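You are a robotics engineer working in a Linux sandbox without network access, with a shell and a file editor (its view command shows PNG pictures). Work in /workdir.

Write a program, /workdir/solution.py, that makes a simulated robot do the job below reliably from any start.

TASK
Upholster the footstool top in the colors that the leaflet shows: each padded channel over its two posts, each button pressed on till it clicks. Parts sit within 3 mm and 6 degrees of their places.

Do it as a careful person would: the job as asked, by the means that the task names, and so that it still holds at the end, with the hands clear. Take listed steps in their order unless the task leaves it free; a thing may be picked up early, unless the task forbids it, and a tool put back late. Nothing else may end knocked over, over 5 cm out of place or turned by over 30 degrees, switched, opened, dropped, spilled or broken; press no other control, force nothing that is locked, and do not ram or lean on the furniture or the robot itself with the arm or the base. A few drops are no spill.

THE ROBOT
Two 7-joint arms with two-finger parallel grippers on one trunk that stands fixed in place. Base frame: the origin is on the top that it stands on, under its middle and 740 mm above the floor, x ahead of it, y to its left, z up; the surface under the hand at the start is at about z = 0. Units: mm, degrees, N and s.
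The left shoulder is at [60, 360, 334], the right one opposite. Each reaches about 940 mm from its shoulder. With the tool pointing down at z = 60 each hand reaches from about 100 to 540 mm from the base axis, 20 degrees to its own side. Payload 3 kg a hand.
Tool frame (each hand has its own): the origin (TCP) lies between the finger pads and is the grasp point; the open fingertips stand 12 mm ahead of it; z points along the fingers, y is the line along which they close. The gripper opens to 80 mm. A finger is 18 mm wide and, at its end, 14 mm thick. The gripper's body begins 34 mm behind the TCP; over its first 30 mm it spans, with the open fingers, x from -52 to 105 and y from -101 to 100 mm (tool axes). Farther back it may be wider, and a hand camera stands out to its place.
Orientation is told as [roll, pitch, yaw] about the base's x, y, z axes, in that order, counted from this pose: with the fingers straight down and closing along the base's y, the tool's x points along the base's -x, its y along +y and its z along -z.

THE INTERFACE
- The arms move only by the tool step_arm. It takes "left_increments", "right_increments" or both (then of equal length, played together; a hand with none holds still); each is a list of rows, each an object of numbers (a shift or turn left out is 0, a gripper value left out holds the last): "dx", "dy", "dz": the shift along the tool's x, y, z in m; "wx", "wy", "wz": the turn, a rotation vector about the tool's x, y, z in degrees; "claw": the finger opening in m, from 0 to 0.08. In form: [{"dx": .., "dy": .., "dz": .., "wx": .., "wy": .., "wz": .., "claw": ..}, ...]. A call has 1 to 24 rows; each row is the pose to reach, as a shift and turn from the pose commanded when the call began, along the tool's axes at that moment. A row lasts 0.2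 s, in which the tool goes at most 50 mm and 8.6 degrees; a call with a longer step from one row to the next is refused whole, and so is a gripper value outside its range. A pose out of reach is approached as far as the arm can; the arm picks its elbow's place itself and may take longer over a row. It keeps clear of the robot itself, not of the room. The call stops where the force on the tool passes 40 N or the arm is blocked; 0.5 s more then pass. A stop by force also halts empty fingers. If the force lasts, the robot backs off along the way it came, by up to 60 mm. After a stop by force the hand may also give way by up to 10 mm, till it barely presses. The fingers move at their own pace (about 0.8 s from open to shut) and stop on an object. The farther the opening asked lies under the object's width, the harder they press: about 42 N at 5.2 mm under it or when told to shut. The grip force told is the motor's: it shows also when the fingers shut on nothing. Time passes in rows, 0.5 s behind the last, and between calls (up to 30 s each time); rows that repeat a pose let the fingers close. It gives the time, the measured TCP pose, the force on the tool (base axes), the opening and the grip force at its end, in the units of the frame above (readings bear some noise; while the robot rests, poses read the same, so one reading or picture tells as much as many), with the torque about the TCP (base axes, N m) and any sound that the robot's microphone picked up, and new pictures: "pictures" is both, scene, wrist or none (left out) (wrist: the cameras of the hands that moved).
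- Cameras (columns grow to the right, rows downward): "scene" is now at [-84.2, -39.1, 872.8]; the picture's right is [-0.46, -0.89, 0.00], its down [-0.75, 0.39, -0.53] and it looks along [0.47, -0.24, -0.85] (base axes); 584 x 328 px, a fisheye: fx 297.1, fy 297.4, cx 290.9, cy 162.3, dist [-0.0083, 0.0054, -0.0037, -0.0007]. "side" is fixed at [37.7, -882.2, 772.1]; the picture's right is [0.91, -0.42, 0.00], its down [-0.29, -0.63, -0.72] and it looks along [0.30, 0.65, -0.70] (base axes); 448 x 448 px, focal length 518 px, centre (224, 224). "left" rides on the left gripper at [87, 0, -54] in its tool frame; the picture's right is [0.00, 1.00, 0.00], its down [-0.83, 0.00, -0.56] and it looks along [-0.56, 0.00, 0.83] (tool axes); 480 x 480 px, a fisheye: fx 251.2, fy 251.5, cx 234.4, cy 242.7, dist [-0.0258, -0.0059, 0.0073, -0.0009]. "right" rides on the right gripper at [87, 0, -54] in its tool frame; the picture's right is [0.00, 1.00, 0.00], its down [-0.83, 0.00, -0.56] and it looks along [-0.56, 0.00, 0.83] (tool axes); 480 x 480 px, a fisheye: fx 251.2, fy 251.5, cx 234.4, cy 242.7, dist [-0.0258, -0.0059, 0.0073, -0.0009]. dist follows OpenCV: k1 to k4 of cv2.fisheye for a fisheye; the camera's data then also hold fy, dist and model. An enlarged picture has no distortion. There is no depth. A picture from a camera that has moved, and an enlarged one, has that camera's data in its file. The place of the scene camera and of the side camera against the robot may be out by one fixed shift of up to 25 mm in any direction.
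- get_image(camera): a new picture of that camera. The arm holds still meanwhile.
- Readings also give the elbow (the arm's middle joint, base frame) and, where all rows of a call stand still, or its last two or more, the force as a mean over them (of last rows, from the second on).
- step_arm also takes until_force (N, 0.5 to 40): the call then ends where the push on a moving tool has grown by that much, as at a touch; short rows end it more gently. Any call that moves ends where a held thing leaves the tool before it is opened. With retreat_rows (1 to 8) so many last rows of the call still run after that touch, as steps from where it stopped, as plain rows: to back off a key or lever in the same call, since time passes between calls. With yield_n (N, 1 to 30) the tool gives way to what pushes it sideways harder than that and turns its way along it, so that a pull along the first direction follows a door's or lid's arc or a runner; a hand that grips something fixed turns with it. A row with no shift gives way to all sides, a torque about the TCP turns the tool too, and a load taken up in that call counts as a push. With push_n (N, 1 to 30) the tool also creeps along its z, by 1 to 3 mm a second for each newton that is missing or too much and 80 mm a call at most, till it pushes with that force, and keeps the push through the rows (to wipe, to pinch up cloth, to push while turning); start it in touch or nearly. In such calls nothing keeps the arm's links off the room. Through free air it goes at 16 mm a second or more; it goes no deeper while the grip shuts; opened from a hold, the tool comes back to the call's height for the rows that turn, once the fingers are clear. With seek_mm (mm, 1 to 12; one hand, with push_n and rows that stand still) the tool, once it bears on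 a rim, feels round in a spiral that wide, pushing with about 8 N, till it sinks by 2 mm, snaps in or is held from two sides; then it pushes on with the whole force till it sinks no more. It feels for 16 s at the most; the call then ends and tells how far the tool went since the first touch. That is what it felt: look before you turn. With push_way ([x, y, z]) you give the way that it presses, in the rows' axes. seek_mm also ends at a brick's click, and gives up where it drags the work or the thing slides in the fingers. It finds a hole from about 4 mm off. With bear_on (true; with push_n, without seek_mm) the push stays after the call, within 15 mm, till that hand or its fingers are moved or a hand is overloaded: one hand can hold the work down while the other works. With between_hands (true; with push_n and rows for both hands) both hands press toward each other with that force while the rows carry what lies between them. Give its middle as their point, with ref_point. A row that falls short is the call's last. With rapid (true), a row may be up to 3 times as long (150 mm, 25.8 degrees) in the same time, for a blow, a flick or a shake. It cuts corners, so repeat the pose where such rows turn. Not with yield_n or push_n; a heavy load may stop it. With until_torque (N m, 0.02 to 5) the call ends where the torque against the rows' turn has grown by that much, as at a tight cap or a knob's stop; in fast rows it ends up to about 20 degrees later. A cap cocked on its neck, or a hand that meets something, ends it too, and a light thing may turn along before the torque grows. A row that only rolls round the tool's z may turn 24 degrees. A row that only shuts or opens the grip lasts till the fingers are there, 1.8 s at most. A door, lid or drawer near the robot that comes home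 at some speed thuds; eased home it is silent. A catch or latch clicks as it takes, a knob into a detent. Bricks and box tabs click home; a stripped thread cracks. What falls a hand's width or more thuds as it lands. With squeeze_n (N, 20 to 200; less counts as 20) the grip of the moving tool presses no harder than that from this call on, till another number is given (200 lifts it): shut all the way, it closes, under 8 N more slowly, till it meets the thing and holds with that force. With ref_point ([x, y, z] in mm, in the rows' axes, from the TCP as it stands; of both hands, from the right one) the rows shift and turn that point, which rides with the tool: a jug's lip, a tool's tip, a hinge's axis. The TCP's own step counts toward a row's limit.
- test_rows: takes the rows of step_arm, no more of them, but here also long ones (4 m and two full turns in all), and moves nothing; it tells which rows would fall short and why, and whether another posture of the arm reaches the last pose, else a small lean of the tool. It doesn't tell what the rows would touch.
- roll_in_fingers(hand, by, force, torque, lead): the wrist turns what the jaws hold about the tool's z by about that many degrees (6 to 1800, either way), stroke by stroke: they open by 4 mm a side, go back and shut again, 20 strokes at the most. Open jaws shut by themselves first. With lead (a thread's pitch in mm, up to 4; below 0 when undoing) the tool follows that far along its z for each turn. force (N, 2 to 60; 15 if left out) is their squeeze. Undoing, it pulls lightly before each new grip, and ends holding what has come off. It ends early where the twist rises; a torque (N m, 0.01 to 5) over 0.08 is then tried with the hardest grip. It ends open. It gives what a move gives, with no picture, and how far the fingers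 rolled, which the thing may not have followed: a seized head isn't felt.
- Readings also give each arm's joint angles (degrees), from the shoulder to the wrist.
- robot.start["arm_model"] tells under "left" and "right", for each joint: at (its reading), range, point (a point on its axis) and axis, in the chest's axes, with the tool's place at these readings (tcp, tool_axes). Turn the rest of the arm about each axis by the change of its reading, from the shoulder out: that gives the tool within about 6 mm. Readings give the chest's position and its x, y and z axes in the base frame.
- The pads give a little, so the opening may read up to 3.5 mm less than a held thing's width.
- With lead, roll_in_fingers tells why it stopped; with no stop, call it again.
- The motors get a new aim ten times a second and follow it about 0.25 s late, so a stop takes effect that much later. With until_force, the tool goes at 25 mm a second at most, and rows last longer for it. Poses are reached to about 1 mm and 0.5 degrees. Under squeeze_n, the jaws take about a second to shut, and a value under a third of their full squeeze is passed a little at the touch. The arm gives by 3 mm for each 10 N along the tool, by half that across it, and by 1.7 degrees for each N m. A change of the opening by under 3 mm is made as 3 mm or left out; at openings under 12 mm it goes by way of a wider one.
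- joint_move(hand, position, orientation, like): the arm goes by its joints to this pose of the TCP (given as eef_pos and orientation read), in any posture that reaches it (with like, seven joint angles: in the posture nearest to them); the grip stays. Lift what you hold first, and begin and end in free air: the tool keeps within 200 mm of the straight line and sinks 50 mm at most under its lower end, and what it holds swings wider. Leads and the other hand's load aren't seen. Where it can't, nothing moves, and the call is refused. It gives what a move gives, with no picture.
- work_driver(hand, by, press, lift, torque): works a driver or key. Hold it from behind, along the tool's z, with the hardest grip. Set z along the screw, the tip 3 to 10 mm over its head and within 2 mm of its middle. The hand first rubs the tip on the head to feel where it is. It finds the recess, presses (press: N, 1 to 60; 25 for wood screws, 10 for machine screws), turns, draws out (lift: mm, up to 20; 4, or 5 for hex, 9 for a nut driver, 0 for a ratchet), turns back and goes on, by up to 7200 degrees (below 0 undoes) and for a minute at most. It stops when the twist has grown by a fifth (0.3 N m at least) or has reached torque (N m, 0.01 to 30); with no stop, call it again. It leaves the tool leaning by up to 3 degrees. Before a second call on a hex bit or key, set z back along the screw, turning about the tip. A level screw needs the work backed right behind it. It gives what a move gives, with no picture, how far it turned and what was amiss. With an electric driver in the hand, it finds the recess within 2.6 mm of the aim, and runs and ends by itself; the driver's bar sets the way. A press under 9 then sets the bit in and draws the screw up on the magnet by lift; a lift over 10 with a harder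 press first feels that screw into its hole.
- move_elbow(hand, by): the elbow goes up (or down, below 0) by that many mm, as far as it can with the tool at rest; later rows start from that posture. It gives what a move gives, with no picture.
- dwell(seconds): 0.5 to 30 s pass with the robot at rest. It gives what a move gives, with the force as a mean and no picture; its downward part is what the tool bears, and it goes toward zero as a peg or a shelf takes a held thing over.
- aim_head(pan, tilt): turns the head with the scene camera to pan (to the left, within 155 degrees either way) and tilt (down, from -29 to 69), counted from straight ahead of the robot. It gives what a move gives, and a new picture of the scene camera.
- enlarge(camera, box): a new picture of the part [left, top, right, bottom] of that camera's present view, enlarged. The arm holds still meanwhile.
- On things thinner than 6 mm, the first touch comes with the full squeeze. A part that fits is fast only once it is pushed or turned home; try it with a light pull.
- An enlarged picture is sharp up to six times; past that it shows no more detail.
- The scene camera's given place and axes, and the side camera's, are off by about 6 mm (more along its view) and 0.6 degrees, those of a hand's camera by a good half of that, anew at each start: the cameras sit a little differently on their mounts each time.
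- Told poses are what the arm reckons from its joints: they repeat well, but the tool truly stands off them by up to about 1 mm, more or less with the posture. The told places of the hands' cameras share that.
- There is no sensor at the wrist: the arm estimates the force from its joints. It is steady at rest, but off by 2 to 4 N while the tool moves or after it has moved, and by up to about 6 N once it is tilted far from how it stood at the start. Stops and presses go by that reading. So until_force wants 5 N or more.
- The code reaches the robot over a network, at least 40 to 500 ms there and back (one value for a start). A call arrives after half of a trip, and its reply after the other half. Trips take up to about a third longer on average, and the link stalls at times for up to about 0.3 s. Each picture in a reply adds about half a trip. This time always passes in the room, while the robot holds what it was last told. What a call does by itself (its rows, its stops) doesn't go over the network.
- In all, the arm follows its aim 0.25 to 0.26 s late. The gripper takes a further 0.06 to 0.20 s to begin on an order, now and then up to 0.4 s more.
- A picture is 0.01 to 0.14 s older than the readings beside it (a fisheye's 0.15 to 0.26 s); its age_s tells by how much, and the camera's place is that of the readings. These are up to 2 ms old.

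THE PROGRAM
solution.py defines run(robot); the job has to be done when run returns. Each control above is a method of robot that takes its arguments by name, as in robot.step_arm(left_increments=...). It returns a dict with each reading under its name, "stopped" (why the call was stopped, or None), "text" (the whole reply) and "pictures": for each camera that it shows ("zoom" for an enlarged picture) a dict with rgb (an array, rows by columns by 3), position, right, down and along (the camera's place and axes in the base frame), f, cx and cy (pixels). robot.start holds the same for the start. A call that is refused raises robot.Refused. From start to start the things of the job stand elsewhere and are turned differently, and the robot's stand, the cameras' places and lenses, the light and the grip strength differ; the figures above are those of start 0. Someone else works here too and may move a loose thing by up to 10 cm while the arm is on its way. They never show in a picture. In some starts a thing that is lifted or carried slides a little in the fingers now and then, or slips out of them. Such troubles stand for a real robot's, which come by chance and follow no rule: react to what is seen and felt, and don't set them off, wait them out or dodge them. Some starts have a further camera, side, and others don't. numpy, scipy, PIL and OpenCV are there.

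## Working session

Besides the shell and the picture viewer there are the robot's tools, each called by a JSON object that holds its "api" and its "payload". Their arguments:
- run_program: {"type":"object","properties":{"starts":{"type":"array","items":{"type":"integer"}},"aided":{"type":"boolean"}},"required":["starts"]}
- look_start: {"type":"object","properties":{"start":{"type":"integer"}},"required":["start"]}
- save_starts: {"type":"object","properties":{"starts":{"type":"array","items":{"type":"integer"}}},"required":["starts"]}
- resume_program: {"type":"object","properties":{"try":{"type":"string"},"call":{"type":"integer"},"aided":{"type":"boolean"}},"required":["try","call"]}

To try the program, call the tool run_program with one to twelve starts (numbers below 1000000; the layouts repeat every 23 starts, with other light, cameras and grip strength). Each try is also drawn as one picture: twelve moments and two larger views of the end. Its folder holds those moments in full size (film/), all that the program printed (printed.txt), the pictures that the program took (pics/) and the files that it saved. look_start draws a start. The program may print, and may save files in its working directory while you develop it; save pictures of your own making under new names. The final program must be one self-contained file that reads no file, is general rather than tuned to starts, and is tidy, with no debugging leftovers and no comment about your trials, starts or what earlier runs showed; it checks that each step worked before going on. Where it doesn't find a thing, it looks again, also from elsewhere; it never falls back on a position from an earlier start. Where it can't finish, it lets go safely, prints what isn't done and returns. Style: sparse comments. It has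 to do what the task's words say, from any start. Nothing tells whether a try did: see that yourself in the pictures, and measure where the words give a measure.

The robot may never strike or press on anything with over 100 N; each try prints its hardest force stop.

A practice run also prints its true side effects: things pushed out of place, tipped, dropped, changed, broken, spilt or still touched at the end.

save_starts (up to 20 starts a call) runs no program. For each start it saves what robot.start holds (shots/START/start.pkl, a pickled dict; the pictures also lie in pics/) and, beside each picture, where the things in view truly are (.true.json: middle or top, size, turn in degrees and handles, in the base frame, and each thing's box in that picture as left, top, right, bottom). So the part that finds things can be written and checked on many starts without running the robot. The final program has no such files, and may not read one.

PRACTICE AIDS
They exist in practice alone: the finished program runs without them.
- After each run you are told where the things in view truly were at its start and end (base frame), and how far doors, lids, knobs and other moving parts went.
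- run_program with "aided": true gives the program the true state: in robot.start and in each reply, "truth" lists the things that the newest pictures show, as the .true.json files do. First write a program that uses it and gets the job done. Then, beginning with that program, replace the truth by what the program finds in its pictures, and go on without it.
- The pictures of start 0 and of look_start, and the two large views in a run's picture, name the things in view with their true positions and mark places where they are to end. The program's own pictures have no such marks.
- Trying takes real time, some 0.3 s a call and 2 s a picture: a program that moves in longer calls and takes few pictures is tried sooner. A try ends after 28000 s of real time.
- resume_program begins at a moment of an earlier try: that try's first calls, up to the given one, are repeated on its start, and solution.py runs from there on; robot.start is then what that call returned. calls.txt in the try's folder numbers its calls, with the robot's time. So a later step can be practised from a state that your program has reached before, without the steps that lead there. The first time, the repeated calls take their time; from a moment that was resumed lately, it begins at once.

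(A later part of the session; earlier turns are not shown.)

```bash
cd /workdir && cat src/b_view.py src/d_rig.py src/e_bench.py
```

```text
# Colour against the mat's; the least and most of it, as shares; the spread across it.
TONES = {'teal': ((-.36, .17), .3, 3., .14), 'cream': ((.25, -.04), .55, 1.75, .1),
         'grey': ((.18, .15), .55, 1.7, .09), 'orange': ((.76, -.38), .7, 2., .27),
         'paper': ((.22, .05), .55, 1.6, .11), 'wood': ((.43, -.26), .6, 1.7, .13),
         'tag': ((.9, .08), .55, 2., .2)}
# Red and blue against green, and lightness, of the leaflet's inks against its paper.
PRINTED = {'teal': (-.8, .07, -.25), 'cream': (.02, -.2, -.08), 'grey': (0, .06, -.28), 'orange': (.75, -.6, -.33)}
COLOURS = ('teal', 'cream', 'grey', 'orange')


def ramp(x, zero, one):
    return np.clip((x - zero) / (one - zero), 0, 1)


def at_pixels(image, pixels):
    flat = pixels.astype(np.float32) if pixels.ndim == 3 else pixels.astype(np.float32).reshape(1, -1, 2)
    values = cv2.remap(image, flat, None, cv2.INTER_LINEAR, borderMode=cv2.BORDER_REPLICATE)
    return values.reshape(pixels.shape[:-1] + image.shape[2:])


def blocked(eye, points, blocks):
    """Which points the blocks hide from the eye."""
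    covered = np.zeros(len(points), bool)
    for T, half, rounding in blocks:
        half = half - np.array([.2, .2, 0]) * rounding
        sides = (np.array([-half, half]) - apply(T, eye))[:, None] / ((points - eye) @ T[:3, :3].T + 1e-9)
        enter, leave = sides.min(0).max(1), sides.max(0).min(1)
        covered |= (enter < leave) & (enter < 1) & (leave > 0)
    return covered


def behind_balls(eye, points, centres, radii):
    ray, centres = (points - eye).astype(np.float32), (centres - eye).astype(np.float32)
    square, dot = (ray * ray).sum(1)[:, None], ray @ centres.T
    share = np.clip(dot / square, 0, 1)
    return ((centres * centres).sum(1) - 2 * share * dot + share * share * square < radii ** 2).any(1)


class View:
    """A picture with its camera, and the robot as it stood."""

    def __init__(self, picture, arm, hand, balls):
        self.rgb, self.arm, self.tool, self.balls = picture['rgb'], arm, hand, balls
        self.load = [arm.held.block(hand)] if arm.held else []
        self.told = hand @ arm.mount
        self.maps = {}
        self.focal = np.array([picture['f'], picture.get('fy', picture['f'])])
        self.centre = np.array([picture['cx'], picture['cy']])
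        self.dist = picture['dist'] if picture.get('model') == 'fisheye' else None

    @property
    def pose(self):
        return self.told @ self.arm.correction

    @property
    def eye(self):
        return self.pose[:3, 3]

    def bend(self, angle):
        return np.polyval([*self.dist[::-1], 1], angle * angle)

    def project(self, points):
        p = (points - self.eye) @ self.pose[:3, :3]
        if self.dist is None:
            return p[..., :2] / np.maximum(p[..., 2:], 1) * self.focal + self.centre
        radius = np.hypot(p[..., :1], p[..., 1:2]) + 1e-9
        angle = np.arctan2(radius, p[..., 2:])
        return p[..., :2] / radius * angle * self.bend(np.minimum(angle, 1.5)) * self.focal + self.centre

    def rays(self, pixels):
        p = (np.asarray(pixels, float) - self.centre) / self.focal
        angle = radius = np.linalg.norm(p, axis=-1, keepdims=True) + 1e-9
        if self.dist is not None:
            for _ in range(6):
                angle = radius / self.bend(angle)
            p = p / radius * np.tan(angle)
        return np.concatenate([p, np.ones_like(radius)], -1) @ self.pose[:3, :3].T

    def at_height(self, pixels, z):
        rays = self.rays(pixels)
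        return self.eye + rays * (z - self.eye[2]) / rays[..., 2:]

    def sample(self, image, points):
        return at_pixels(image, self.project(points))

    def in_picture(self, points):
        size = np.array(self.rgb.shape[1::-1])
        pixels = self.project(points)
        inside = (np.abs(pixels - size / 2) < size / 2 - 4).all(-1)
        return inside if self.dist is None else inside & (np.linalg.norm(pixels - self.centre, axis=-1) < 238)

    def faces(self, point):
        """Whether the point is in the picture, and in front of the gripper's body."""
        ray = (point - self.eye) @ self.pose[:3, :3]
        return self.in_picture(point) and ray[1] < .72 * ray[2]

    def sees(self, points, blocks=()):
        flat = points.reshape(-1, 3)
        seen = self.in_picture(flat)
        seen[seen] = ~blocked(self.eye, flat[seen], [*blocks, *self.load])
        seen[seen] = ~behind_balls(self.eye, flat[seen], *self.balls)
        return seen.reshape(points.shape[:-1])

    def beside(self, blocks):
        """Mask of the pixels that show the table top rather than the robot or the blocks."""
        pixels = grid(*(np.arange(1, n, 3) for n in self.rgb.shape[1::-1]))[..., :2]
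        rays = self.rays(pixels)
        points = self.eye + rays * np.clip(self.eye[2] / np.maximum(-rays[..., 2:], 1e-3), 1, 900)
        mask = self.sees(points, blocks).astype(np.float32)
        return cv2.resize(mask, self.rgb.shape[1::-1], interpolation=cv2.INTER_NEAREST)

    @cached_property
    def clear(self):
        return self.beside(MAST + FEET)

    @cached_property
    def logs(self):
        return np.log(cv2.GaussianBlur(self.rgb.astype(np.float32), (0, 0), .7) + 10)

    @cached_property
    def tones(self):
        return np.sqrt(cv2.GaussianBlur(self.rgb.astype(np.float32), (0, 0), .5) / 255)

    @cached_property
    def chroma(self):
        """Log red and log blue against green, counted from the colour of the mat."""
        chroma = self.logs[..., ::2] - self.logs[..., 1:2]
        pixels = chroma[(self.clear > 0) & (self.logs[..., 1] > 3.7)]
        if self.arm.mat is None:
            pixels = pixels[(pixels[:, 0] < -.06) & (pixels[:, 0] > -.5) & (pixels[:, 1] < -.02)]
            self.arm.mat = np.median(pixels, 0) if len(pixels) > 5000 else None
        mat = np.array([-.22, -.15]) if self.arm.mat is None else self.arm.mat
        near = pixels[np.linalg.norm(pixels - mat, axis=1) < .07]
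        return chroma - (np.median(near, 0) if len(near) > 8000 else mat).astype(np.float32)

    def like(self, name):
        """How much each pixel looks like that material, from 0 to 1."""
        if name not in self.maps:
            self.maps[name] = self.likeness(name).astype(np.float32)
        return self.maps[name]

    def likeness(self, name):
        if name == 'mat':
            return ramp(np.linalg.norm(self.chroma * [1, 1.3], axis=-1), .19, .09)
        if name == 'dark':
            light = self.logs.mean(-1)
            return ramp(cv2.morphologyEx(light, cv2.MORPH_BLACKHAT, np.ones((31, 31))), .15, .5)
        if name == 'other':
            return 1 - self.like('paper')
        tone, least, most, spread = TONES[name]
        length = math.hypot(*tone)
        along = self.chroma @ np.array(tone) / length ** 2
        across = np.abs(self.chroma @ np.array([tone[1], -tone[0]])) / length
        return ramp(along, least - .15, least + .15) * ramp(along, most + .2, most - .2) * ramp(
            across, 1.3 * spread, .7 * spread)


class Rig:
    """The robot's controls, with its latest readings."""

    def __init__(self, robot):
        self.robot, self.state = robot, dict(robot.start)
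        self.arms = [Arm(name, robot.start) for name in ('left', 'right')]
        self.clicks = 0

    def call(self, control, **arguments):
        reply = getattr(self.robot, control)(**arguments)
        self.state.update(reply)
        self.clicks += any(sound in str(reply.get('heard')) for sound in ('snap', 'click'))
        for arm in self.arms:
            if arm.held and self.width(arm) < SIZE[arm.held.kind][0] - 8:
                part, arm.held = arm.held, None
                raise Slipped(part, (self.pose(arm) @ part.pose)[:3, 3])
        return reply

    def other(self, arm):
        return self.arms[arm is self.arms[0]]

    def pose(self, arm):
        return tool_reading(self.state, arm.name)

    def angles(self, arm):
        return np.radians(self.state[arm.name + '_joint angles'])

    def width(self, arm):
        return self.state[arm.name + '_gripper_width']

    def force(self, arm):
        return np.array(self.state[arm.name + '_contact_force'])

    def balls(self, arm):
        riding = arm.riding(self.width(arm), arm.held)
        centres, radii = arm.balls(self.angles(arm)[None], riding)
        centres[0, len(LINK_BALLS):] = carried(self.pose(arm), riding)
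        return centres[0], radii

    def rows(self, arm, goals, step, hold=0):
        """Rows for straight legs through the goals."""
        to_tool, last, rows = inverse(self.pose(arm)), np.zeros(6), []
        for goal in goals:
            T = to_tool @ goal
            new = np.r_[T[:3, 3] / 1000, Rotation.from_matrix(T[:3, :3]).as_rotvec(degrees=True)]
            count = max(np.linalg.norm((new - last)[:3]) * 1000 / step, np.linalg.norm((new - last)[3:]) / 7)
            rows += list(np.linspace(last, new, int(count) + 2)[1:])
            last = new
        return [dict(zip(('dx', 'dy', 'dz', 'wx', 'wy', 'wz'), map(float, row))) for row in rows + [last] * hold]

    def move(self, arm, *goals, step=25., hold=1, opening=None, **options):
        rows = self.rows(arm, goals, step, hold)
        while len(rows) > 24:
            if self.call('step_arm', **{arm.name + '_increments': rows[:16]}, **options)['stopped']:
                return self.state
            goals = goals[-1:]
            rows = self.rows(arm, goals, step, hold)
        if opening is not None:
            rows = [dict(row, claw=opening / 1000) for row in rows]
        return self.call('step_arm', **{arm.name + '_increments': rows}, **options)

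    def jaws(self, arm, opening, **options):
        return self.call('step_arm', **{arm.name + '_increments': [{'claw': opening / 1000}]}, **options)

    def reaches(self, arm, *goals):
        reply = self.robot.test_rows(**{arm.name + '_increments': self.rows(arm, goals, 25.)})
        return 'fall short' not in reply['text']

    def follow(self, arm, q, halvings=4):
        """Moves the joints straight to these angles, in pieces where need be; tells whether that was allowed."""
        now = self.angles(arm)
        if is_direct(arm, now, q) and self.hop(arm, q):
            return True
        return halvings > 0 and all(self.follow(arm, end, halvings - 1) for end in ((now + q) / 2, q))

    def hop(self, arm, q):
        goal = arm.forward(q[None])[0]
        angles = Rotation.from_matrix((goal @ DOWN)[:3, :3]).as_euler('xyz', degrees=True)
        try:
            reply = self.call('joint_move', hand=arm.name, position=goal[:3, 3].tolist(),
                              orientation=angles.tolist(), like=np.degrees(q).tolist())
        except self.robot.Refused:
            return False
        if reply['stopped'] and np.linalg.norm(self.pose(arm)[:3, 3] - goal[:3, 3]) > 10:
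            raise Trouble(f'the {arm.name} arm was stopped: {reply["stopped"]}')
        return True

    def seen_from(self, arm, picture, hand, own):
        behind = len(LINK_BALLS) + np.arange(len(CAMERA_BALLS))
        balls = [np.concatenate([np.delete(a, behind, 0), b]) for a, b in zip(own, self.balls(self.other(arm)))]
        return View(picture, arm, hand, balls)

    def preview(self, arm, q):
        """Tells what the camera would have in sight from that posture."""
        centres, radii = arm.balls(q[None], arm.riding(self.width(arm)))
        return self.seen_from(arm, arm.picture, arm.forward(q[None])[0], (centres[0], radii))

    def view(self, arm):
        picture = self.call('get_image', camera=arm.name)['pictures'][arm.name]
        return self.seen_from(arm, picture, self.pose(arm), self.balls(arm))


class Bench:
    """What is known of the things on the bench."""
    CELLS = grid(np.arange(-270, 900, 30), np.arange(-810, 811, 30), 7).reshape(-1, 3)

    def __init__(self):
        self.leaflet = self.wall = self.board = None
        self.board_moved = False
        self.channels, self.buttons, self.parts = [None] * len(SLOTS), [None] * len(POSTS), []
        self.unseen, self.bare = np.ones(len(self.CELLS)), np.zeros(len(self.CELLS), bool)

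    def seat(self, kind, number):
        """In the board's frame."""
        x, y = (SLOTS[number], 0) if kind == 'channel' else POSTS[number, :2]
        return frame((x, y, SEAT_Z[kind]))

    def fitted(self):
        """In the board's frame."""
        return [Part(kind, colour, self.seat(kind, number))
                for kind, colours in (('channel', self.channels), ('button', self.buttons))
                for number, colour in enumerate(colours) if colour]

    def open_posts(self):
        return {k: bool(self.channels[k // 2]) for k, colour in enumerate(self.buttons) if not colour}

    def fixtures(self):
        if self.wall is None:
            return [block(frame(), (1200, 0, 0), (2000, 4000, 750))]
        return leaflet_blocks(self.leaflet) + wall_blocks(self.wall)

    def work(self):
        return [] if self.board is None else board_blocks(self.board) + [p.block(self.board) for p in self.fitted()]

    def loose(self, but=None):
        return [p.block() for p in self.parts if p is not but and p.score > .2]

    def solids(self):
        return MAST + FEET + self.fixtures() + board_blocks(self.board)[:1] + [
            p.block(self.board) for p in self.fitted()]

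    def track(self, views, reach=6., turn=.5):
        """Corrects the board's pose from its posts; tells whether the views bear it out."""
        board, tips, missing = levelled(self.board), [], []
        for view in views:
            found, lacking = find_tips(view, board, self.open_posts(), reach)
            tips, missing = tips + found, missing + lacking
        errors = np.zeros(0)
        if tips:
            board, errors = fit_board(tips, board, turn, focus=views[-1].tool[:3, 3])
        if 2 * (errors < 1.4).sum() < len(tips) + len(missing) or find_board(views[-1:], self.fitted(), board, 3)[1] < .5:
            return False
        self.board = board
        return True

    def well_seen(self, view, cells):
        near = np.linalg.norm(cells - view.eye, axis=1) < 480
        near[near] = view.sees(cells[near], self.solids())
        return near

    def wanted(self):
        """For each cell, how much a look at it is worth."""
        spread = np.linalg.norm(self.CELLS - self.board[:3, 3], axis=1) / 450
        return self.unseen * np.exp(-spread ** 2) * (distances(self.solids(), self.CELLS).min(1) > 5)

    def suspect(self, spot):
        self.unseen += 30 * np.exp(-(np.linalg.norm(self.CELLS[:, :2] - spot[:2], axis=1) / 130) ** 2)

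    def lose(self, part):
        self.parts.remove(part)
        if part.score > .3:
            self.suspect(part.pose[:3, 3])

    def note(self, view):
        solids = self.solids()
        found = [p for p in find_parts(view, solids) if distances(solids, apply(p.pose, (0, 0, 7))).min() > 9]
        for old in list(self.parts):
            new = next((p for p in found if str(p) == str(old) and apart(p.pose, old.pose) < 30), None)
            top = apply(old.pose, grid((-6, 0, 6), (-6, 0, 6), 10).reshape(-1, 3))
            if new:
                found.remove(new)
                if new.score > .7 * old.score or new.score > .5 and apart(new.pose, old.pose) > 10:
                    old.pose, old.score = new.pose, new.score
            elif self.well_seen(view, top).all() and view.sample(view.like('mat'), top).mean() > .9:
                old.score *= .5
                if np.linalg.norm(top[4] - view.eye) < 300 or old.score < .1:
                    self.lose(old)
        self.parts += found
        seen = self.well_seen(view, self.CELLS)
        if seen.any():
            self.unseen[seen] *= .15
            self.bare[seen] = view.sample(view.like('mat'), self.CELLS[seen]) > .5

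    def free_spots(self, kind, near):
        """Poses on bare mat with room around them, the handiest first."""
        blocks = self.solids() + self.loose()
        yaws = (0,) if kind == 'button' else (0, 45, 90, 135)
        poses = np.array([frame(cell * (1, 1, 0), yaw) for cell in self.CELLS[self.bare] for yaw in yaws])
        spine = carried(poses, np.array([(0, y, 7) for y in ((0,) if kind == 'button' else (-65, 0, 65))]))
        room = np.minimum(distances(blocks, spine).min(-1), distances(MAST + FEET + self.fixtures(), spine).min(-1) - 70)
        unknown = np.linalg.norm(spine[..., None, :2] - self.CELLS[~self.bare, :2], axis=-1).min(-1)
        room = np.minimum(room, unknown).min(1) - SIZE[kind][0] / 2
        way = np.linalg.norm(poses[:, :3, 3] - near, axis=1) + np.linalg.norm(poses[:, :3, 3] - self.board[:3, 3], axis=1)
        return [poses[k] for k in np.argsort(way - 12 * np.minimum(room, 50)) if room[k] > 12]
```

```bash
cd /workdir && cat src/c_find.py
```

```text
def outline(half_x, half_y, z, count):
    t = np.linspace(-1, 1, count)
    return np.array([p for u in t for s in (-1, 1) for p in ((u * half_x, s * half_y, z), (s * half_x, u * half_y, z))])


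def agreement(view, terms, poses, blur=0.):
    """For each (x, y, yaw): how well the terms (material, points, weight) fit, and how much of them is in view."""
    cos, sin = np.cos(np.radians(poses[:, 2:])), np.sin(np.radians(poses[:, 2:]))
    total, seen = np.zeros(len(poses)), np.zeros(len(poses))
    for name, points, weight in terms:
        if len(points):
            if (name, blur) not in view.maps:
                image = np.dstack([view.like(name) * view.clear, view.clear])
                view.maps[name, blur] = cv2.GaussianBlur(image, (0, 0), blur) if blur else image
            x, y, z = np.transpose(points)
            world = np.dstack([poses[:, :1] + cos * x - sin * y, poses[:, 1:2] + sin * x + cos * y, 0 * cos + z])
            values = weight * view.sample(view.maps[name, blur], world).sum(1)
            total, seen = total + values[:, 0], seen + values[:, 1]
    return total, seen


def search(sights, ranges, origin=None, least=.6):
    """The pose within the ranges of x, y and yaw at which the terms fit best in all (view, terms); and that fit.

    A pose loses if less than the least share of the terms is in view."""
    origin = frame() if origin is None else origin
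    weight = sum(len(points) * w for _, terms in sights for _, points, w in terms) / len(sights) + 1e-9

    def fit(local, blur):
        poses = np.c_[apply(origin, local * [1, 1, 0])[:, :2], local[:, 2] + yaw_of(origin)]
        total, seen = np.sum([agreement(view, terms, poses, blur) for view, terms in sights], 0)
        return total / np.maximum(seen, least * weight)

    poses = np.array(list(itertools.product(*ranges)), float)
    scores = np.concatenate([fit(chunk, 3.) for chunk in np.array_split(poses, 1 + len(poses) // 8000)])
    best = poses[np.argsort(-scores)[:12]]
    step = np.array([r[1] - r[0] if len(r) > 1 else 0 for r in ranges], float)
    around = np.array(list(itertools.product((0, -1, 1), repeat=3)))
    for share, blur in ((.5, 2.), (.5, 2.), (.25, 1.), (.25, 1.), (.12, 1.), (.12, 1.), (.06, 1.)):
        tries = best[:, None] + around * step * share
        scores = fit(tries.reshape(-1, 3), blur).reshape(len(best), -1)
        best = tries[np.arange(len(best)), scores.argmax(1)]
    x, y, yaw = best[scores.max(1).argmax()]
    return origin @ frame((x, y, 0), yaw), scores.max()


def visible_terms(view, terms, pose, blocks):
    return [(name, points[view.sees(apply(pose, points), blocks)], weight) for name, points, weight in terms]


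def face_of(leaflet):
    return leaflet @ frame(roll=90 - LEAFLET_LEAN)


def leaflet_blocks(leaflet):
    face = face_of(leaflet)
    return [block(face, (0, LEAFLET_SLOPE / 2, -2), (LEAFLET_WIDTH + 6, LEAFLET_SLOPE + 8, 10)),
            block(leaflet, (0, 97, 0), (LEAFLET_WIDTH + 2, 194, 5)), block(leaflet, (0, 130, 50), (256, 134, 100)),
            block(face, (0, 150, -35), (256, 240, 70))]


def wall_blocks(wall):
    """The partition at the back of the bench, and the taller things behind it."""
    return [block(wall, (0, 297, 100), (4000, 600, 270)), block(wall, (0, 350, 200), (4000, 600, 420))]


def board_blocks(board):
    return [block(board, (0, 0, 0), (259, 203, 46))] + [
        block(board, (x, y, 25), (10, 10, 52), 5) for x, y, _ in POSTS]


def find_leaflet(views, near=None):
    def border(inset):
        half = LEAFLET_WIDTH / 2 - inset
        return apply(face_of(frame()), [(x, inset, 0) for x in np.linspace(-half, half, 10)] + [
            (s * half, y, 0) for s in (-1, 1) for y in np.linspace(30, LEAFLET_SLOPE - 20, 6)])

    terms = [('paper', border(5), 1), ('other', border(-5), 1)]
    if near is not None:
        return search([(v, terms) for v in views], [np.arange(-8, 9, 4)] * 2 + [np.arange(-2, 3)], near)
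    terms += [('paper', border(13)[::2], .5), ('other', border(-16)[::2], .5)]
    ranges = np.arange(180, 720, 14), np.arange(-420, 421, 14), np.arange(-150, -14, 5)
    return search([(v, terms) for v in views], ranges)


def read_design(view, leaflet):
    """The colours of the channels by slot and of the buttons by post, from the leaflet's view from above; or None."""
    panel = face_of(leaflet) @ frame(PANEL)
    if not view.sees(apply(panel, grid((-60, 0, 60), (-50, 0, 50)))).all():
        return None
    wide, cells = grid(np.arange(-80, 81), np.arange(-64, 65)), grid(np.arange(-66, 67), np.arange(-52, 53))
    drawn = (np.abs(cells[..., :2]) < np.array([128.5, 100.5]) * PANEL_SCALE).all(-1)
    edge = (np.abs(cells[..., :2]) > np.array([114, 88]) * PANEL_SCALE).any(-1)
    light = view.sample(view.logs.mean(-1), apply(panel, wide))
    offset, fit = peak(cv2.matchTemplate(light, 1 - np.float32(drawn), cv2.TM_CCOEFF_NORMED, mask=np.float32(edge)), 1)

    def tones(spots):
        points = np.array(spots)[:, None] * (PANEL_SCALE, PANEL_SCALE, 0) + grid((-2, 0, 2), (-2, 0, 2)).reshape(-1, 3)
        logs = np.median(view.sample(view.logs, apply(panel, points + (*offset, 0))), 1)
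        return np.c_[logs[:, ::2] - logs[:, 1:2], .4 * logs[:, 1]]

    def named(spots):
        names = np.repeat(COLOURS, len(spots) // len(COLOURS))
        misfit = np.linalg.norm((tones(spots) - paper)[:, None] - [PRINTED[n] for n in names], axis=-1)
        rows, columns = linear_sum_assignment(misfit)
        return names[columns].tolist() if (misfit[rows, columns] <= misfit.min(1)).all() else None

    paper = np.median(tones([(x, -114, 0) for x in SLOTS]), 0)
    design = named([(x, 0, 0) for x in SLOTS]), named(POSTS)
    tag = tones([(0, -95, 0)])[0] - paper
    return design if fit > .6 and all(design) and tag[0] > .4 else None


def find_wall(views, leaflet):
    xs = np.arange(-580, 581, 12)
    terms = [('mat', grid(xs, [-3, -9])[:, :].reshape(-1, 3), 1),
             ('wood', np.array([(x, 0, z) for x in xs for z in (5, 15)]), 1)]
    guess = leaflet @ frame((0, 225, 0))
    facing = [v for v in views if apply(inverse(guess), v.eye)[1] < -80]
    sights = [(v, visible_terms(v, terms, guess, leaflet_blocks(leaflet))) for v in facing]
    return search(sights, ([0], np.arange(-40, 100, 6), np.arange(-10, 10.1, .8)), guess)


def board_terms(fitted):
    """What the board shows with these parts on it, all in its own frame."""
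    terms = [('mat', outline(137, 109, 0, 7), 1), ('dark', outline(121.5, 94.5, 20, 7), 1),
             ('tag', np.array([(x, -95, 22) for x in (-13, 0, 13)], float), 2)]
    for x in SLOTS:
        channel = next((p for p in fitted if p.kind == 'channel' and abs(p.pose[0, 3] - x) < 1), None)
        points = grid((x - 19, x + 19), (-74, -25, 25, 74), 43 if channel else 14).reshape(-1, 3)
        terms.append((channel.colour if channel else 'wood', points, 1))
    return terms + [(p.colour, apply(p.pose, outline(6, 6, 12, 2)[:4]), .5) for p in fitted if p.kind == 'button']


def find_board(views, fitted=(), near=None, reach=0):
    """The board's pose and how well it fits."""
    terms = board_terms(fitted)
    if near is None:
        ranges = np.arange(100, 620, 14), np.arange(-400, 400, 14), np.arange(0, 360, 10)
        return search([(view, terms) for view in views], ranges)
    near = levelled(near)
    solid = [block(frame(), (0, 0, 0), (250, 194, 36))] + [
        block(p.pose, (0, 0, 14), (48, 164, 28)) for p in fitted if p.kind == 'channel']
    eyes = [apply(inverse(near), view.eye) for view in views]
    sights = [(view, [(name, points[~blocked(eye, points, solid[name == 'wood':])], weight)
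                      for name, points, weight in terms]) for view, eye in zip(views, eyes)]
    ranges = [np.linspace(-reach, reach, 3 + 2 * (reach // 10))] * 2 + [np.linspace(-reach, reach, 11) / 4]
    return search(sights, ranges, near, .3)


def peak(score, step, centre=None, within=np.inf):
    """The offset of a map's highest value from its middle, and that value."""
    offsets = grid(*((np.arange(n) - (n - 1) / 2) * step for n in score.shape[::-1]))[..., :2]
    allowed = True if centre is None else np.linalg.norm(offsets - centre, axis=-1) <= within
    index = np.unravel_index(np.where(allowed, score, -9).argmax(), score.shape)
    return offsets[index], score[index]


PATCH_STEP = .25


def patch(half):
    ticks = np.arange(-round(half / PATCH_STEP), round(half / PATCH_STEP) + 1) * PATCH_STEP
    return grid(ticks, ticks)


def correlate(image, template, mask=None):
    mask = None if mask is None else mask.astype(np.float32)
    template = cv2.GaussianBlur(template.astype(np.float32), (0, 0), .4 / PATCH_STEP)
    score = cv2.matchTemplate(image.astype(np.float32), template, cv2.TM_CCOEFF_NORMED, mask=mask)
    return np.nan_to_num(score, posinf=0, neginf=0).clip(-1, 1)


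def explained(image, regions, window):
    """For each offset, the share of the contrast in the window that regions of even colour account for."""
    ramps = np.indices(window.shape)
    regions = [cv2.GaussianBlur(region.astype(np.float32), (0, 0), .45 / PATCH_STEP) for region in regions]
    columns = np.array([window, *ramps, *(r for r in regions if r[window].sum() > 10)], np.float32)[:, window]
    basis = np.zeros((len(columns), *window.shape), np.float32)
    basis[:, window] = np.linalg.qr(columns.T)[0].T
    image = image - image.mean((0, 1))
    energy = [sum(cv2.matchTemplate(plane, b, cv2.TM_CCORR) ** 2 for plane in cv2.split(image)) for b in basis]
    total = cv2.matchTemplate((image ** 2).sum(-1), window.astype(np.float32), cv2.TM_CCORR)
    return sum(energy[3:]) / (total - sum(energy[:3]) + 2e-4 * window.sum())


def find_tip(view, tip, covered, reach):
    """The offset of a post's tip from where it is expected, bare or in an eyelet; and how well it fits."""
    cells = patch(17)[..., :2]

    def disc(z, radius):
        share = (view.eye[2] - tip[2]) / (view.eye[2] - z)
        return np.linalg.norm(cells - (view.eye - tip)[:2] * (1 - share), axis=-1) < radius * share

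    def post(low, high, radius):
        return np.any([disc(z, radius) for z in np.linspace(low, high, 2 + int(high - low) * 2 // 3)], 0)

    def fit(centre, half, window):
        tones = view.sample(view.tones, tip + (*centre, 0) + patch(17 + half))
        return explained(tones + 1.5 * (tones - tones.mean(-1, keepdims=True)), regions, window)

    end, pin = disc(TIP_Z, 2.9), post(43, TIP_Z, 2.9)
    if covered:
        regions = [end, pin] + [disc(43, radius) & ~pin for radius in (3.9, 4.8, 7.8)]
        scores = fit((0, 0), reach, disc(43, 10.5) | post(43, TIP_Z, 5))
    else:
        shaft, window = post(14, 43, 4) & ~pin, post(35, TIP_Z, 6.5)
        regions = [end, pin, shaft, post(32, 43, 4) & ~pin]
        logs = view.sample(view.logs, tip + patch(17 + reach))
        scores = (correlate(logs[..., 2] - .6 * logs[..., 0], pin + .3 * end + shaft, window) + fit((0, 0), reach, window)) / 2
    rough, score = peak(scores, PATCH_STEP)
    return rough + peak(fit(rough, 1, post(47, TIP_Z, 5)), PATCH_STEP)[0], score


def find_tips(view, board, covered, reach):
    """(view, post number, pixel) of the tips that show, and the numbers of those that should but don't.

    Covered tells of each open post whether a channel is on it."""
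    found, missing = [], []
    for k, state in covered.items():
        tip = apply(board, POSTS[k])
        steep = np.linalg.norm((tip - view.eye)[:2]) < 1.6 * (view.eye[2] - tip[2])
        if steep and view.sees(tip + 7 * np.c_[COMPASS[::3], np.zeros(8)]).all():
            offset, score = find_tip(view, tip, state, reach)
            if score > (.62 if state else .48):
                found.append((view, k, view.project(tip + (*offset, 0))))
            else:
                missing.append(k)
    return found, missing


def fit_board(tips, board, turn, arm=None, focus=None):
    """Fits the board, whose yaw is known to about that turn, to the tips; with an arm, its camera's mount too.

    Tips near the focus count more. Gives the pose and the errors of the tips."""
    def moved(x):
        if arm:
            arm.correction = frame(x[4:7], *x[7:])
        return board @ frame((x[0], x[1], x[3]), x[2])

    def errors(x):
        posts = apply(moved(x), POSTS)
        return np.array([(view.at_height(pixel, posts[k, 2]) - posts[k])[:2] for view, k, pixel in tips])

    spread = np.array([8, 8, turn, .01, 4, 4, 4, .4, .4, .4] if arm else [3, 3, turn, .5])
    spots = apply(board, POSTS[[k for _, k, _ in tips]])
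    weights = 1 if focus is None else 70 / (50 + np.linalg.norm((spots - focus)[:, :2], axis=1, keepdims=True))
    x = least_squares(lambda x: np.r_[(weights * errors(x)).ravel(), .3 * x / spread], 0 * spread,
                      loss='cauchy', f_scale=.7).x
    return moved(x), np.linalg.norm(errors(x), axis=1)


def rounded(kind):
    """Points whose convex hull is the part."""
    turn = np.radians(np.arange(0, 360, 9 if kind == 'button' else 18))
    ring = np.c_[np.cos(turn), np.sin(turn)]
    if kind == 'button':
        return np.array([(*p * r, z) for r, z in ((12.5, 2.6), (12.9, 10.1), (9.4, 13.9)) for p in ring])
    return np.array([(*(p * r + np.sign(p + 1e-6) * [15, y]), z) for r, z in ((10, 1), (12, 7), (12, 24), (5, 31))
                     for y in (0, 40, 73) for p in ring])


SHAPE = {kind: rounded(kind) for kind in SIZE}
COMPASS = np.array([(math.cos(a), math.sin(a)) for a in np.linspace(0, math.tau, 24, endpoint=False)])


def fit_blob(view, contour, kind, z):
    """The pose at height z whose outline matches the blob's, and the misfit in mm."""
    size = SIZE[kind]
    spots = view.at_height(contour, z + size[2] * .55)
    (x, y), (a, b), angle = cv2.minAreaRect(spots[:, :2].astype(np.float32))
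    if not (.6 * size[0] < min(a, b) < 1.9 * size[0] and .7 * size[1] < max(a, b) < size[1] + 45):
        return None, np.inf
    extent = (contour @ COMPASS.T).max(0)
    start = frame((x, y, z), angle + 90 * (a > b))
    scale = np.linalg.norm(start[:3, 3] - view.eye) / view.focal[0]

    def misfit(v):
        pixels = view.project(apply(start @ frame((v[0], v[1], 0), v[2]), SHAPE[kind]))
        return np.r_[((pixels @ COMPASS.T).max(0) + v[3] - extent) * scale, .05 * v[2], 1.5 * (v[3] + .5) * scale]

    v = least_squares(misfit, np.zeros(4), loss='soft_l1', max_nfev=12).x
    return start @ frame((v[0], v[1], 0), v[2]), np.sqrt(np.mean(misfit(v) ** 2)) / (1 + scale / 2)


def find_parts(view, blocks, levels=lambda spot: (0.,)):
    """The channels and buttons that lie in full view; levels gives the heights a thing may rest at there."""
    parts, free = [], view.beside(blocks)
    for colour in COLOURS:
        mask = cv2.morphologyEx((view.like(colour) * free > .5).astype(np.uint8), cv2.MORPH_OPEN, np.ones((3, 3)))
        for contour in cv2.findContours(mask, cv2.RETR_EXTERNAL, cv2.CHAIN_APPROX_NONE)[0]:
            area, hull = cv2.contourArea(contour), cv2.convexHull(contour)
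            pixels = contour[:, 0].astype(float)
            if area < 25 or area < .75 * cv2.contourArea(hull) or (view.rays(pixels)[:, 2] > -.2).any():
                continue
            spot = view.at_height(pixels.mean(0), 10)
            if np.linalg.norm(spot - view.eye) > 760:
                continue
            fits = [(*fit_blob(view, pixels, kind, z), kind) for kind in SIZE for z in levels(spot)]
            pose, misfit, kind = min(fits, key=lambda f: f[1])
            if misfit > (1.6 if kind == 'button' else 3.) or not view.sees(apply(pose, [(0, 0, 14)]), blocks)[0]:
                continue
            halo = pixels + (pixels - pixels.mean(0)) * (.7 if kind == 'button' else .2)
            on_mat = at_pixels(view.like('mat'), halo).mean()
            if on_mat > .35 or pose[2, 3] > 0:
                nearness = view.eye[2] / np.sum((pose[:3, 3] - view.eye) ** 2)
                parts.append(Part(kind, colour, pose, 500 * nearness * min(1, area / 100) / (1 + misfit)))
    return parts


def find_channel(view, pose, colour, reach, spread):
    """Fits the channel's pose to its eyelets, within the spread of x, y, z, yaw and roll; None if they don't show."""
    radius, found = np.linalg.norm(patch(10)[..., :2], axis=-1), []
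    ring, hole = (radius > 5) & (radius < 8), radius <= 5
    centres = [c for c in EYELET_CENTRES if view.faces(apply(pose, c))]
    for centre in centres:
        points = apply(pose, centre + patch(10 + reach))
        logs = view.sample(view.logs, points)
        gold = logs[..., 0] - logs[..., 2]
        score = correlate(gold, ring, radius < 7.5) + correlate(logs[..., 0], ~hole, radius < 7.5)
        offset, best = peak(score + np.abs(correlate(gold, radius < 8, radius > 5.5)), PATCH_STEP)
        cloth = view.sample(view.like(colour), apply(pose, centre + (*offset, 0) + 13 * np.c_[COMPASS, np.zeros(24)]))
        if best > 1.3 and cloth.mean() > .3:
            found.append((centre, view.project(apply(pose, centre + (*offset, 0)))))
    if not found:
        return None

    def moved(x):
        return pose @ frame((x[0], x[1], x[2] + 30), x[3], 0, x[4]) @ frame((0, 0, -30))

    def errors(x):
        return np.ravel([view.project(apply(moved(x), centre)) - pixel for centre, pixel in found])

    fit = least_squares(lambda x: np.r_[errors(x), .3 * x / spread], np.zeros(5))
    return moved(fit.x) if np.abs(errors(fit.x)).max() < 3 and (len(found) == len(centres) or reach < 9) else None


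def find_button(view, pose, colour, shifts, between=None):
    """The shift that lays the button's outline on edges; None if it doesn't show.

    With between, the way the jaws close, the sides that they hide are left out."""
    points = apply(pose, SHAPE['button'])
    points = points[cv2.convexHull(view.project(points).astype(np.float32), returnPoints=False)[:, 0]]
    pixels = view.project(points)
    normals = (np.roll(pixels, 1, 0) - np.roll(pixels, -1, 0))[:, ::-1] * (1, -1)
    normals /= np.linalg.norm(normals, axis=1, keepdims=True)
    shown = np.ones(len(points), bool) if between is None else np.abs((points - pose[:3, 3]) @ between) < 10
    pixels = view.project(points[shown] + shifts[:, None])
    inner, outer = (at_pixels(view.logs, pixels + side * normals[shown]) for side in (-1.2, 1.2))
    step = np.linalg.norm(inner - outer, axis=-1) + 1.5 * np.linalg.norm(np.diff(inner - outer), axis=-1)
    middle = pixels.mean(1, keepdims=True)
    cloth = at_pixels(view.like(colour), middle + .6 * (pixels - middle)).mean(1)
    edges = (step / (step + .3)).mean(1)
    best = (edges + .2 * cloth).argmax()
    return shifted(pose, shifts[best]) if edges[best] > .33 and cloth[best] > .35 else None
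```

```bash
cd /workdir && cat dev/z_log.py dev/resume.py dev/ld.py dev/u1.py dev/sub.py
```

```text
# ---- development log ----
import pickle as _pk, time as _tm, traceback as _tb, builtins as _bi
_L, _T, _S = [], [], {'stack': [], 'rig': None, 'n': 0, 'job': None}
def _f(x):
    if isinstance(x, np.ndarray) and x.shape == (4, 4): return '(%.1f %.1f %.1f y%.1f t%.1f)' % (*x[:3, 3], yaw_of(x), math.degrees(math.acos(min(1, abs(x[2, 2])))))
    if isinstance(x, np.ndarray): return str(np.round(x, 1).tolist())
    if isinstance(x, Arm): return x.name
    if isinstance(x, Part): return str(x) + _f(x.pose) + '%.2f' % x.score
    if isinstance(x, Way): return 'way%.1f' % x.cost + _f(x.goal) + _f(x.gate[:3, 3] - x.near[:3, 3]) + _f(np.degrees(x.q).round())
    if isinstance(x, Grip): return 'grip%d/%d/%d' % (x.lean, x.shift, x.side)
    if isinstance(x, View): return 'v%d' % getattr(x, 'n', -1)
    if isinstance(x, (tuple, list)): return '[' + ' '.join(_f(y) for y in x[:8]) + ']'
    if isinstance(x, dict): return str(list(x))
    if isinstance(x, (float, np.floating)): return '%.2f' % x
    return str(x)
def _log(*a): _T.append('%4d %6.1f %s%s' % (_S['n'], _S['rig'].state['time'] if _S['rig'] else 0, ' ' * len(_S['stack']), ' '.join(map(str, a))))
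def print(*a):
    _log('PRINT', *a); _bi.print('#%d' % _S['n'], *a)
def _wrap(cls, name, after=None, quiet=False):
    g = getattr(cls, name)
    def w(self, *a, **k):
        if not quiet: _log(name, *map(_f, a))
        _S['stack'].append(name)
        try: r = g(self, *a, **k)
        finally: _S['stack'].pop()
        if after: _log(name, '->', after(self, a, r))
        return r
    setattr(cls, name, w)
for _n in ('pick', 'set_down', 'thread', 'scout', 'lay_channel', 'fit_button', 'enter', 'withdraw', 'refind_board', 'inspect', 'flip', 'nudge'):
    if hasattr(Job, _n): _wrap(Job, _n)
_wrap(Job, 'calibrate', lambda s, a, r: _f(a[0].correction) + _f(s.bench.board), True)
_wrap(Job, 'get_bearings', lambda s, a, r: _f([s.bench.leaflet, s.bench.wall, s.bench.board]) + str(s.design) + ' '.join(map(_f, s.bench.parts)), True)
_wrap(Job, 'sight', lambda s, a, r: _f(a[1]), True)
_wrap(Job, 'check_load', lambda s, a, r: _f(a[0].held), True)
_wrap(Bench, 'track', lambda s, a, r: _f(r) + _f(s.board), True)
_wrap(Job, 'press', lambda s, a, r: _f(a[2]) + ' ' + _f(r), True)
_wrap(Job, 'release', lambda s, a, r: _f(r), True)
_call, _view = Rig.call, Rig.view
def _c(self, control, **k):
    _S['rig'] = self; _S['n'] += 1
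    try: r = _call(self, control, **k)
    except self.robot.Refused as e:
        _S['n'] -= 1; h = k.get('hand')
        _log('   REFUSED', control, str(e)[:80], h and np.round(self.state[h + '_joint angles']).tolist(), h and np.round(k['like']).tolist()); raise
    if control == 'joint_move' and np.abs(np.array(r[k['hand'] + '_joint angles']) - k['like']).max() > 6: _log('   POSTURE', np.round(r[k['hand'] + '_joint angles']).tolist(), np.round(k['like']).tolist())
    if r.get('stopped') or r.get('heard'):
        h = k.get('hand') or ('left' if 'left_increments' in k else 'right')
        _log('   !', control, str(r.get('stopped'))[:70], r.get('heard'), np.round(r[h + '_eef_pos'], 1).tolist(), np.round(r[h + '_contact_force']).tolist())
    return r
def _v(self, arm):
    v = _view(self, arm); v.n = len(_L); b = _S['job'].bench
    _L.append(dict(arm=arm.name, tag='/'.join(_S['stack']), v={k: x for k, x in v.__dict__.items() if k not in ('arm', 'maps')}, correction=arm.correction.copy(), mat=arm.mat, held=arm.held and (arm.held.kind, arm.held.colour, arm.held.pose.copy()),
                   board=b.board, leaflet=b.leaflet, wall=b.wall, channels=list(b.channels), buttons=list(b.buttons), parts=[(p.kind, p.colour, p.pose.copy(), p.score) for p in b.parts], truth=self.state.get('truth'), call=_S['n']))
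    _log('view', v.n, _f(v.tool))
    return v
_reach = Rig.reaches
def _r(self, arm, *g):
    _S['n'] += 1
    return _reach(self, arm, *g)
Rig.call, Rig.view, Rig.reaches = _c, _v, _r
_recover, _SN = Job.recover, {}
def _rc(self):
    rig = self.rig; state, robot = rig.state, rig.robot
    rig.state, rig.robot = {k: v for k, v in state.items() if k not in ('pictures', 'truth')}, None
    pics = [a.picture for a in self.arms]
    for a in self.arms: a.picture = dict(a.picture, rgb=None)
    _SN[_S['n']] = _pk.dumps(_plain(self))
    rig.state, rig.robot = state, robot
    for a, p in zip(self.arms, pics): a.picture = p
    return _recover(self)
def _plain(x, seen=None):
    seen = {} if seen is None else seen
    if id(x) in seen: return seen[id(x)]
    if isinstance(x, (Job, Rig, Bench, Arm, Part)):
        d = seen[id(x)] = {'__c': type(x).__name__}
        d.update({k: _plain(v, seen) for k, v in x.__dict__.items() if k not in ('costs',)}); return d
    if isinstance(x, (list, tuple)): return type(x)(_plain(v, seen) for v in x)
    return None if isinstance(x, View) else x
def _thaw(x, seen=None):
    seen = {} if seen is None else seen
    if id(x) in seen: return seen[id(x)]
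    if isinstance(x, dict) and '__c' in x:
        o = seen[id(x)] = object.__new__(globals()[x['__c']])
        o.__dict__.update({k: _thaw(v, seen) for k, v in x.items() if k != '__c'}); return o
    return type(x)(_thaw(v, seen) for v in x) if isinstance(x, (list, tuple)) else x
Job.recover = _rc
_init, _run = Job.__init__, run
def _i(self, robot):
    if '_SNAP' in globals():
        import base64, zlib
        self.__dict__.update(_thaw(_pk.loads(zlib.decompress(base64.b64decode(_SNAP)))).__dict__)
        self.rig.robot = robot; self.rig.state.update(robot.start); _S['n'] = _CALL
        for a in self.arms: a.picture['rgb'] = np.zeros((480, 480, 3), np.uint8)
        if self.design: Job.get_bearings = lambda s: None
        globals().get('_patch', lambda j: 0)(self)
    else: _init(self, robot)
    _S['job'] = self
Job.__init__ = _i
def run(robot):
    t = _tm.process_time()
    try: _run(robot)
    except Exception: print(_tb.format_exc()[-900:])
    _bi.print('views', len(_L), 'cpu', round(_tm.process_time() - t))
    open('trace.txt', 'w').write('\n'.join(_T))
    for l in _L: l['v']['rgb'] = cv2.imencode('.png', l['v']['rgb'])[1]
    _pk.dump(_L, open('log.pkl', 'wb')); _pk.dump(_SN, open('snaps.pkl', 'wb'))
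"""resume.py RUN CALL [extra.py]: builds solution.py to go on from the snapshot at that call"""
import sys,pickle,glob,zlib,base64,subprocess
S=pickle.load(open(glob.glob(f'/workdir/runs/{sys.argv[1]}*/snaps.pkl')[0],'rb')); n=int(sys.argv[2])
if n not in S: print(sorted(S)); sys.exit()
open('/workdir/v/snap.py','w').write('\n_CALL = %d\n_SNAP = %r\n'%(n,base64.b64encode(zlib.compress(S[n])).decode())+(open(sys.argv[3]).read() if len(sys.argv)>3 else ''))
subprocess.run(['/workdir/build.sh','v/snap.py'])
import sys,pickle,glob,time; sys.path.insert(0,'/workdir/dev')
for f in sorted(glob.glob('/workdir/src/[a-y]_*.py')): exec(compile(open(f).read(),f,'exec'))
from truth import things
from types import SimpleNamespace as NS
def mkview(d,arm):
    v=View.__new__(View); v.__dict__.update({k:x for k,x in d.items() if k not in('pose','clear','logs','chroma','tones')}); v.arm=arm; v.maps={}; return v
View.load=[]

def load(run):
    L=pickle.load(open(glob.glob(f'/workdir/runs/{run}*/log.pkl')[0],'rb'))
    A={h:NS(correction=frame(),mat=None,name=h) for h in('left','right')}
    for l in L: l['v']=mkview(l['v'],A[l['arm']])
    return L
def line(im,v,P,col=(0,0,255),k=1,n=12):
    P=np.asarray(P,float); P=np.vstack([np.linspace(a,b,n) for a,b in zip(P,P[1:])])
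    cv2.polylines(im,[np.round(((v.project(P)+.5)*k-.5)*16).astype(np.int32)],False,col,1,cv2.LINE_AA,4)
def sheet(ims,n,f='/workdir/v/a.png'):
    h,w=ims[0].shape[:2]; ims=[cv2.resize(i,(w,h)) if i.shape[:2]!=(h,w) else i for i in ims]; ims=[i if i.ndim==3 else np.dstack([i]*3) for i in ims]; ims+=[np.zeros_like(ims[0])]*(-len(ims)%n)
    cv2.imwrite(f,np.vstack([np.hstack(ims[i:i+n]) for i in range(0,len(ims),n)]))
def bgr(v): return v.rgb[...,::-1].copy()
def truth_of(i):
    T=things(i%23); g=lambda n:[t for t in T if t['name']==n]
    L=g('leaflet')[0]; B=g('footstool board')[0]; C=g('wiring chart')[0]
    leaf=frame([*L['centre'][:2],0],L['yaw'])@frame((0,-96,0)); board=frame([*B['centre'][:2],0],B['yaw'])
    wall=frame([*C['centre'][:2],0],C['yaw']-180)@frame((0,-123,0))
    parts=[Part('channel' if 'chan' in t['name'] else 'button','x',frame([*t['centre'][:2],0],t['yaw'])) for t in g('padded channel')+g('covered button')]
    return leaf,board,wall,parts
RUNS=[('011_start14',14)]+[('013_start%d'%i,i) for i in(26,28,32,33,36,42)]
def load2(run):
    L=pickle.load(open(sorted(glob.glob(f'/workdir/runs/{run}*/log.pkl'))[0],'rb'))
    A={h:NS(correction=frame(),mat=None,name=h) for h in('left','right')}
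    for l in L:
        l['v']['rgb']=cv2.imdecode(l['v']['rgb'],1)
        l['v']=mkview(l['v'],A[l['arm']])
        if 'load' not in l['v'].__dict__: l['v'].load=[Part(*l['held']).block(l['v'].tool)] if l['held'] else []
    return L
def setup(l):
    v=l['v']; v.arm.correction=l['correction'].copy(); v.arm.mat=l['mat']; return v
def F(x): return '(%.1f %.1f %.1f y%.1f t%.1f)' % (*x[:3, 3], yaw_of(x), math.degrees(math.acos(min(1, abs(x[2, 2])))))
def bench_of(l):
    b=Bench(); b.board,b.leaflet,b.wall,b.channels,b.buttons=l['board'],l['leaflet'],l['wall'],list(l['channels']),list(l['buttons'])
    b.parts=[Part(*p) for p in l['parts']]; return b
def label(im,s): cv2.putText(im,str(s),(4,16),0,.55,(0,255,255),1,cv2.LINE_AA); return im
def good(run,s):
    L=load2(run); C=pickle.load(open('/workdir/v/corr.pkl','rb'))
    for l in L: l['correction']=C[s,l['arm']][0]
    return L
exec(open('/workdir/dev/ld.py').read())
L=load2(sys.argv[1])
ims=[label(bgr(L[int(i)]['v']),i) for i in sys.argv[3:]]
sheet(ims,int(sys.argv[2]))
def sub(f,a,b,n=1):
    f='/workdir/'+f; s=open(f).read(); assert a in s,(f,a); open(f,'w').write(s.replace(a,b) if n==0 else s.replace(a,b,n))
def cut(f,a,b,new):
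    """replace from a up to (not including) b"""
    f='/workdir/'+f; s=open(f).read(); i=s.index(a); j=len(s) if b is None else s.index(b,i+1); open(f,'w').write(s[:i]+new+s[j:])
```

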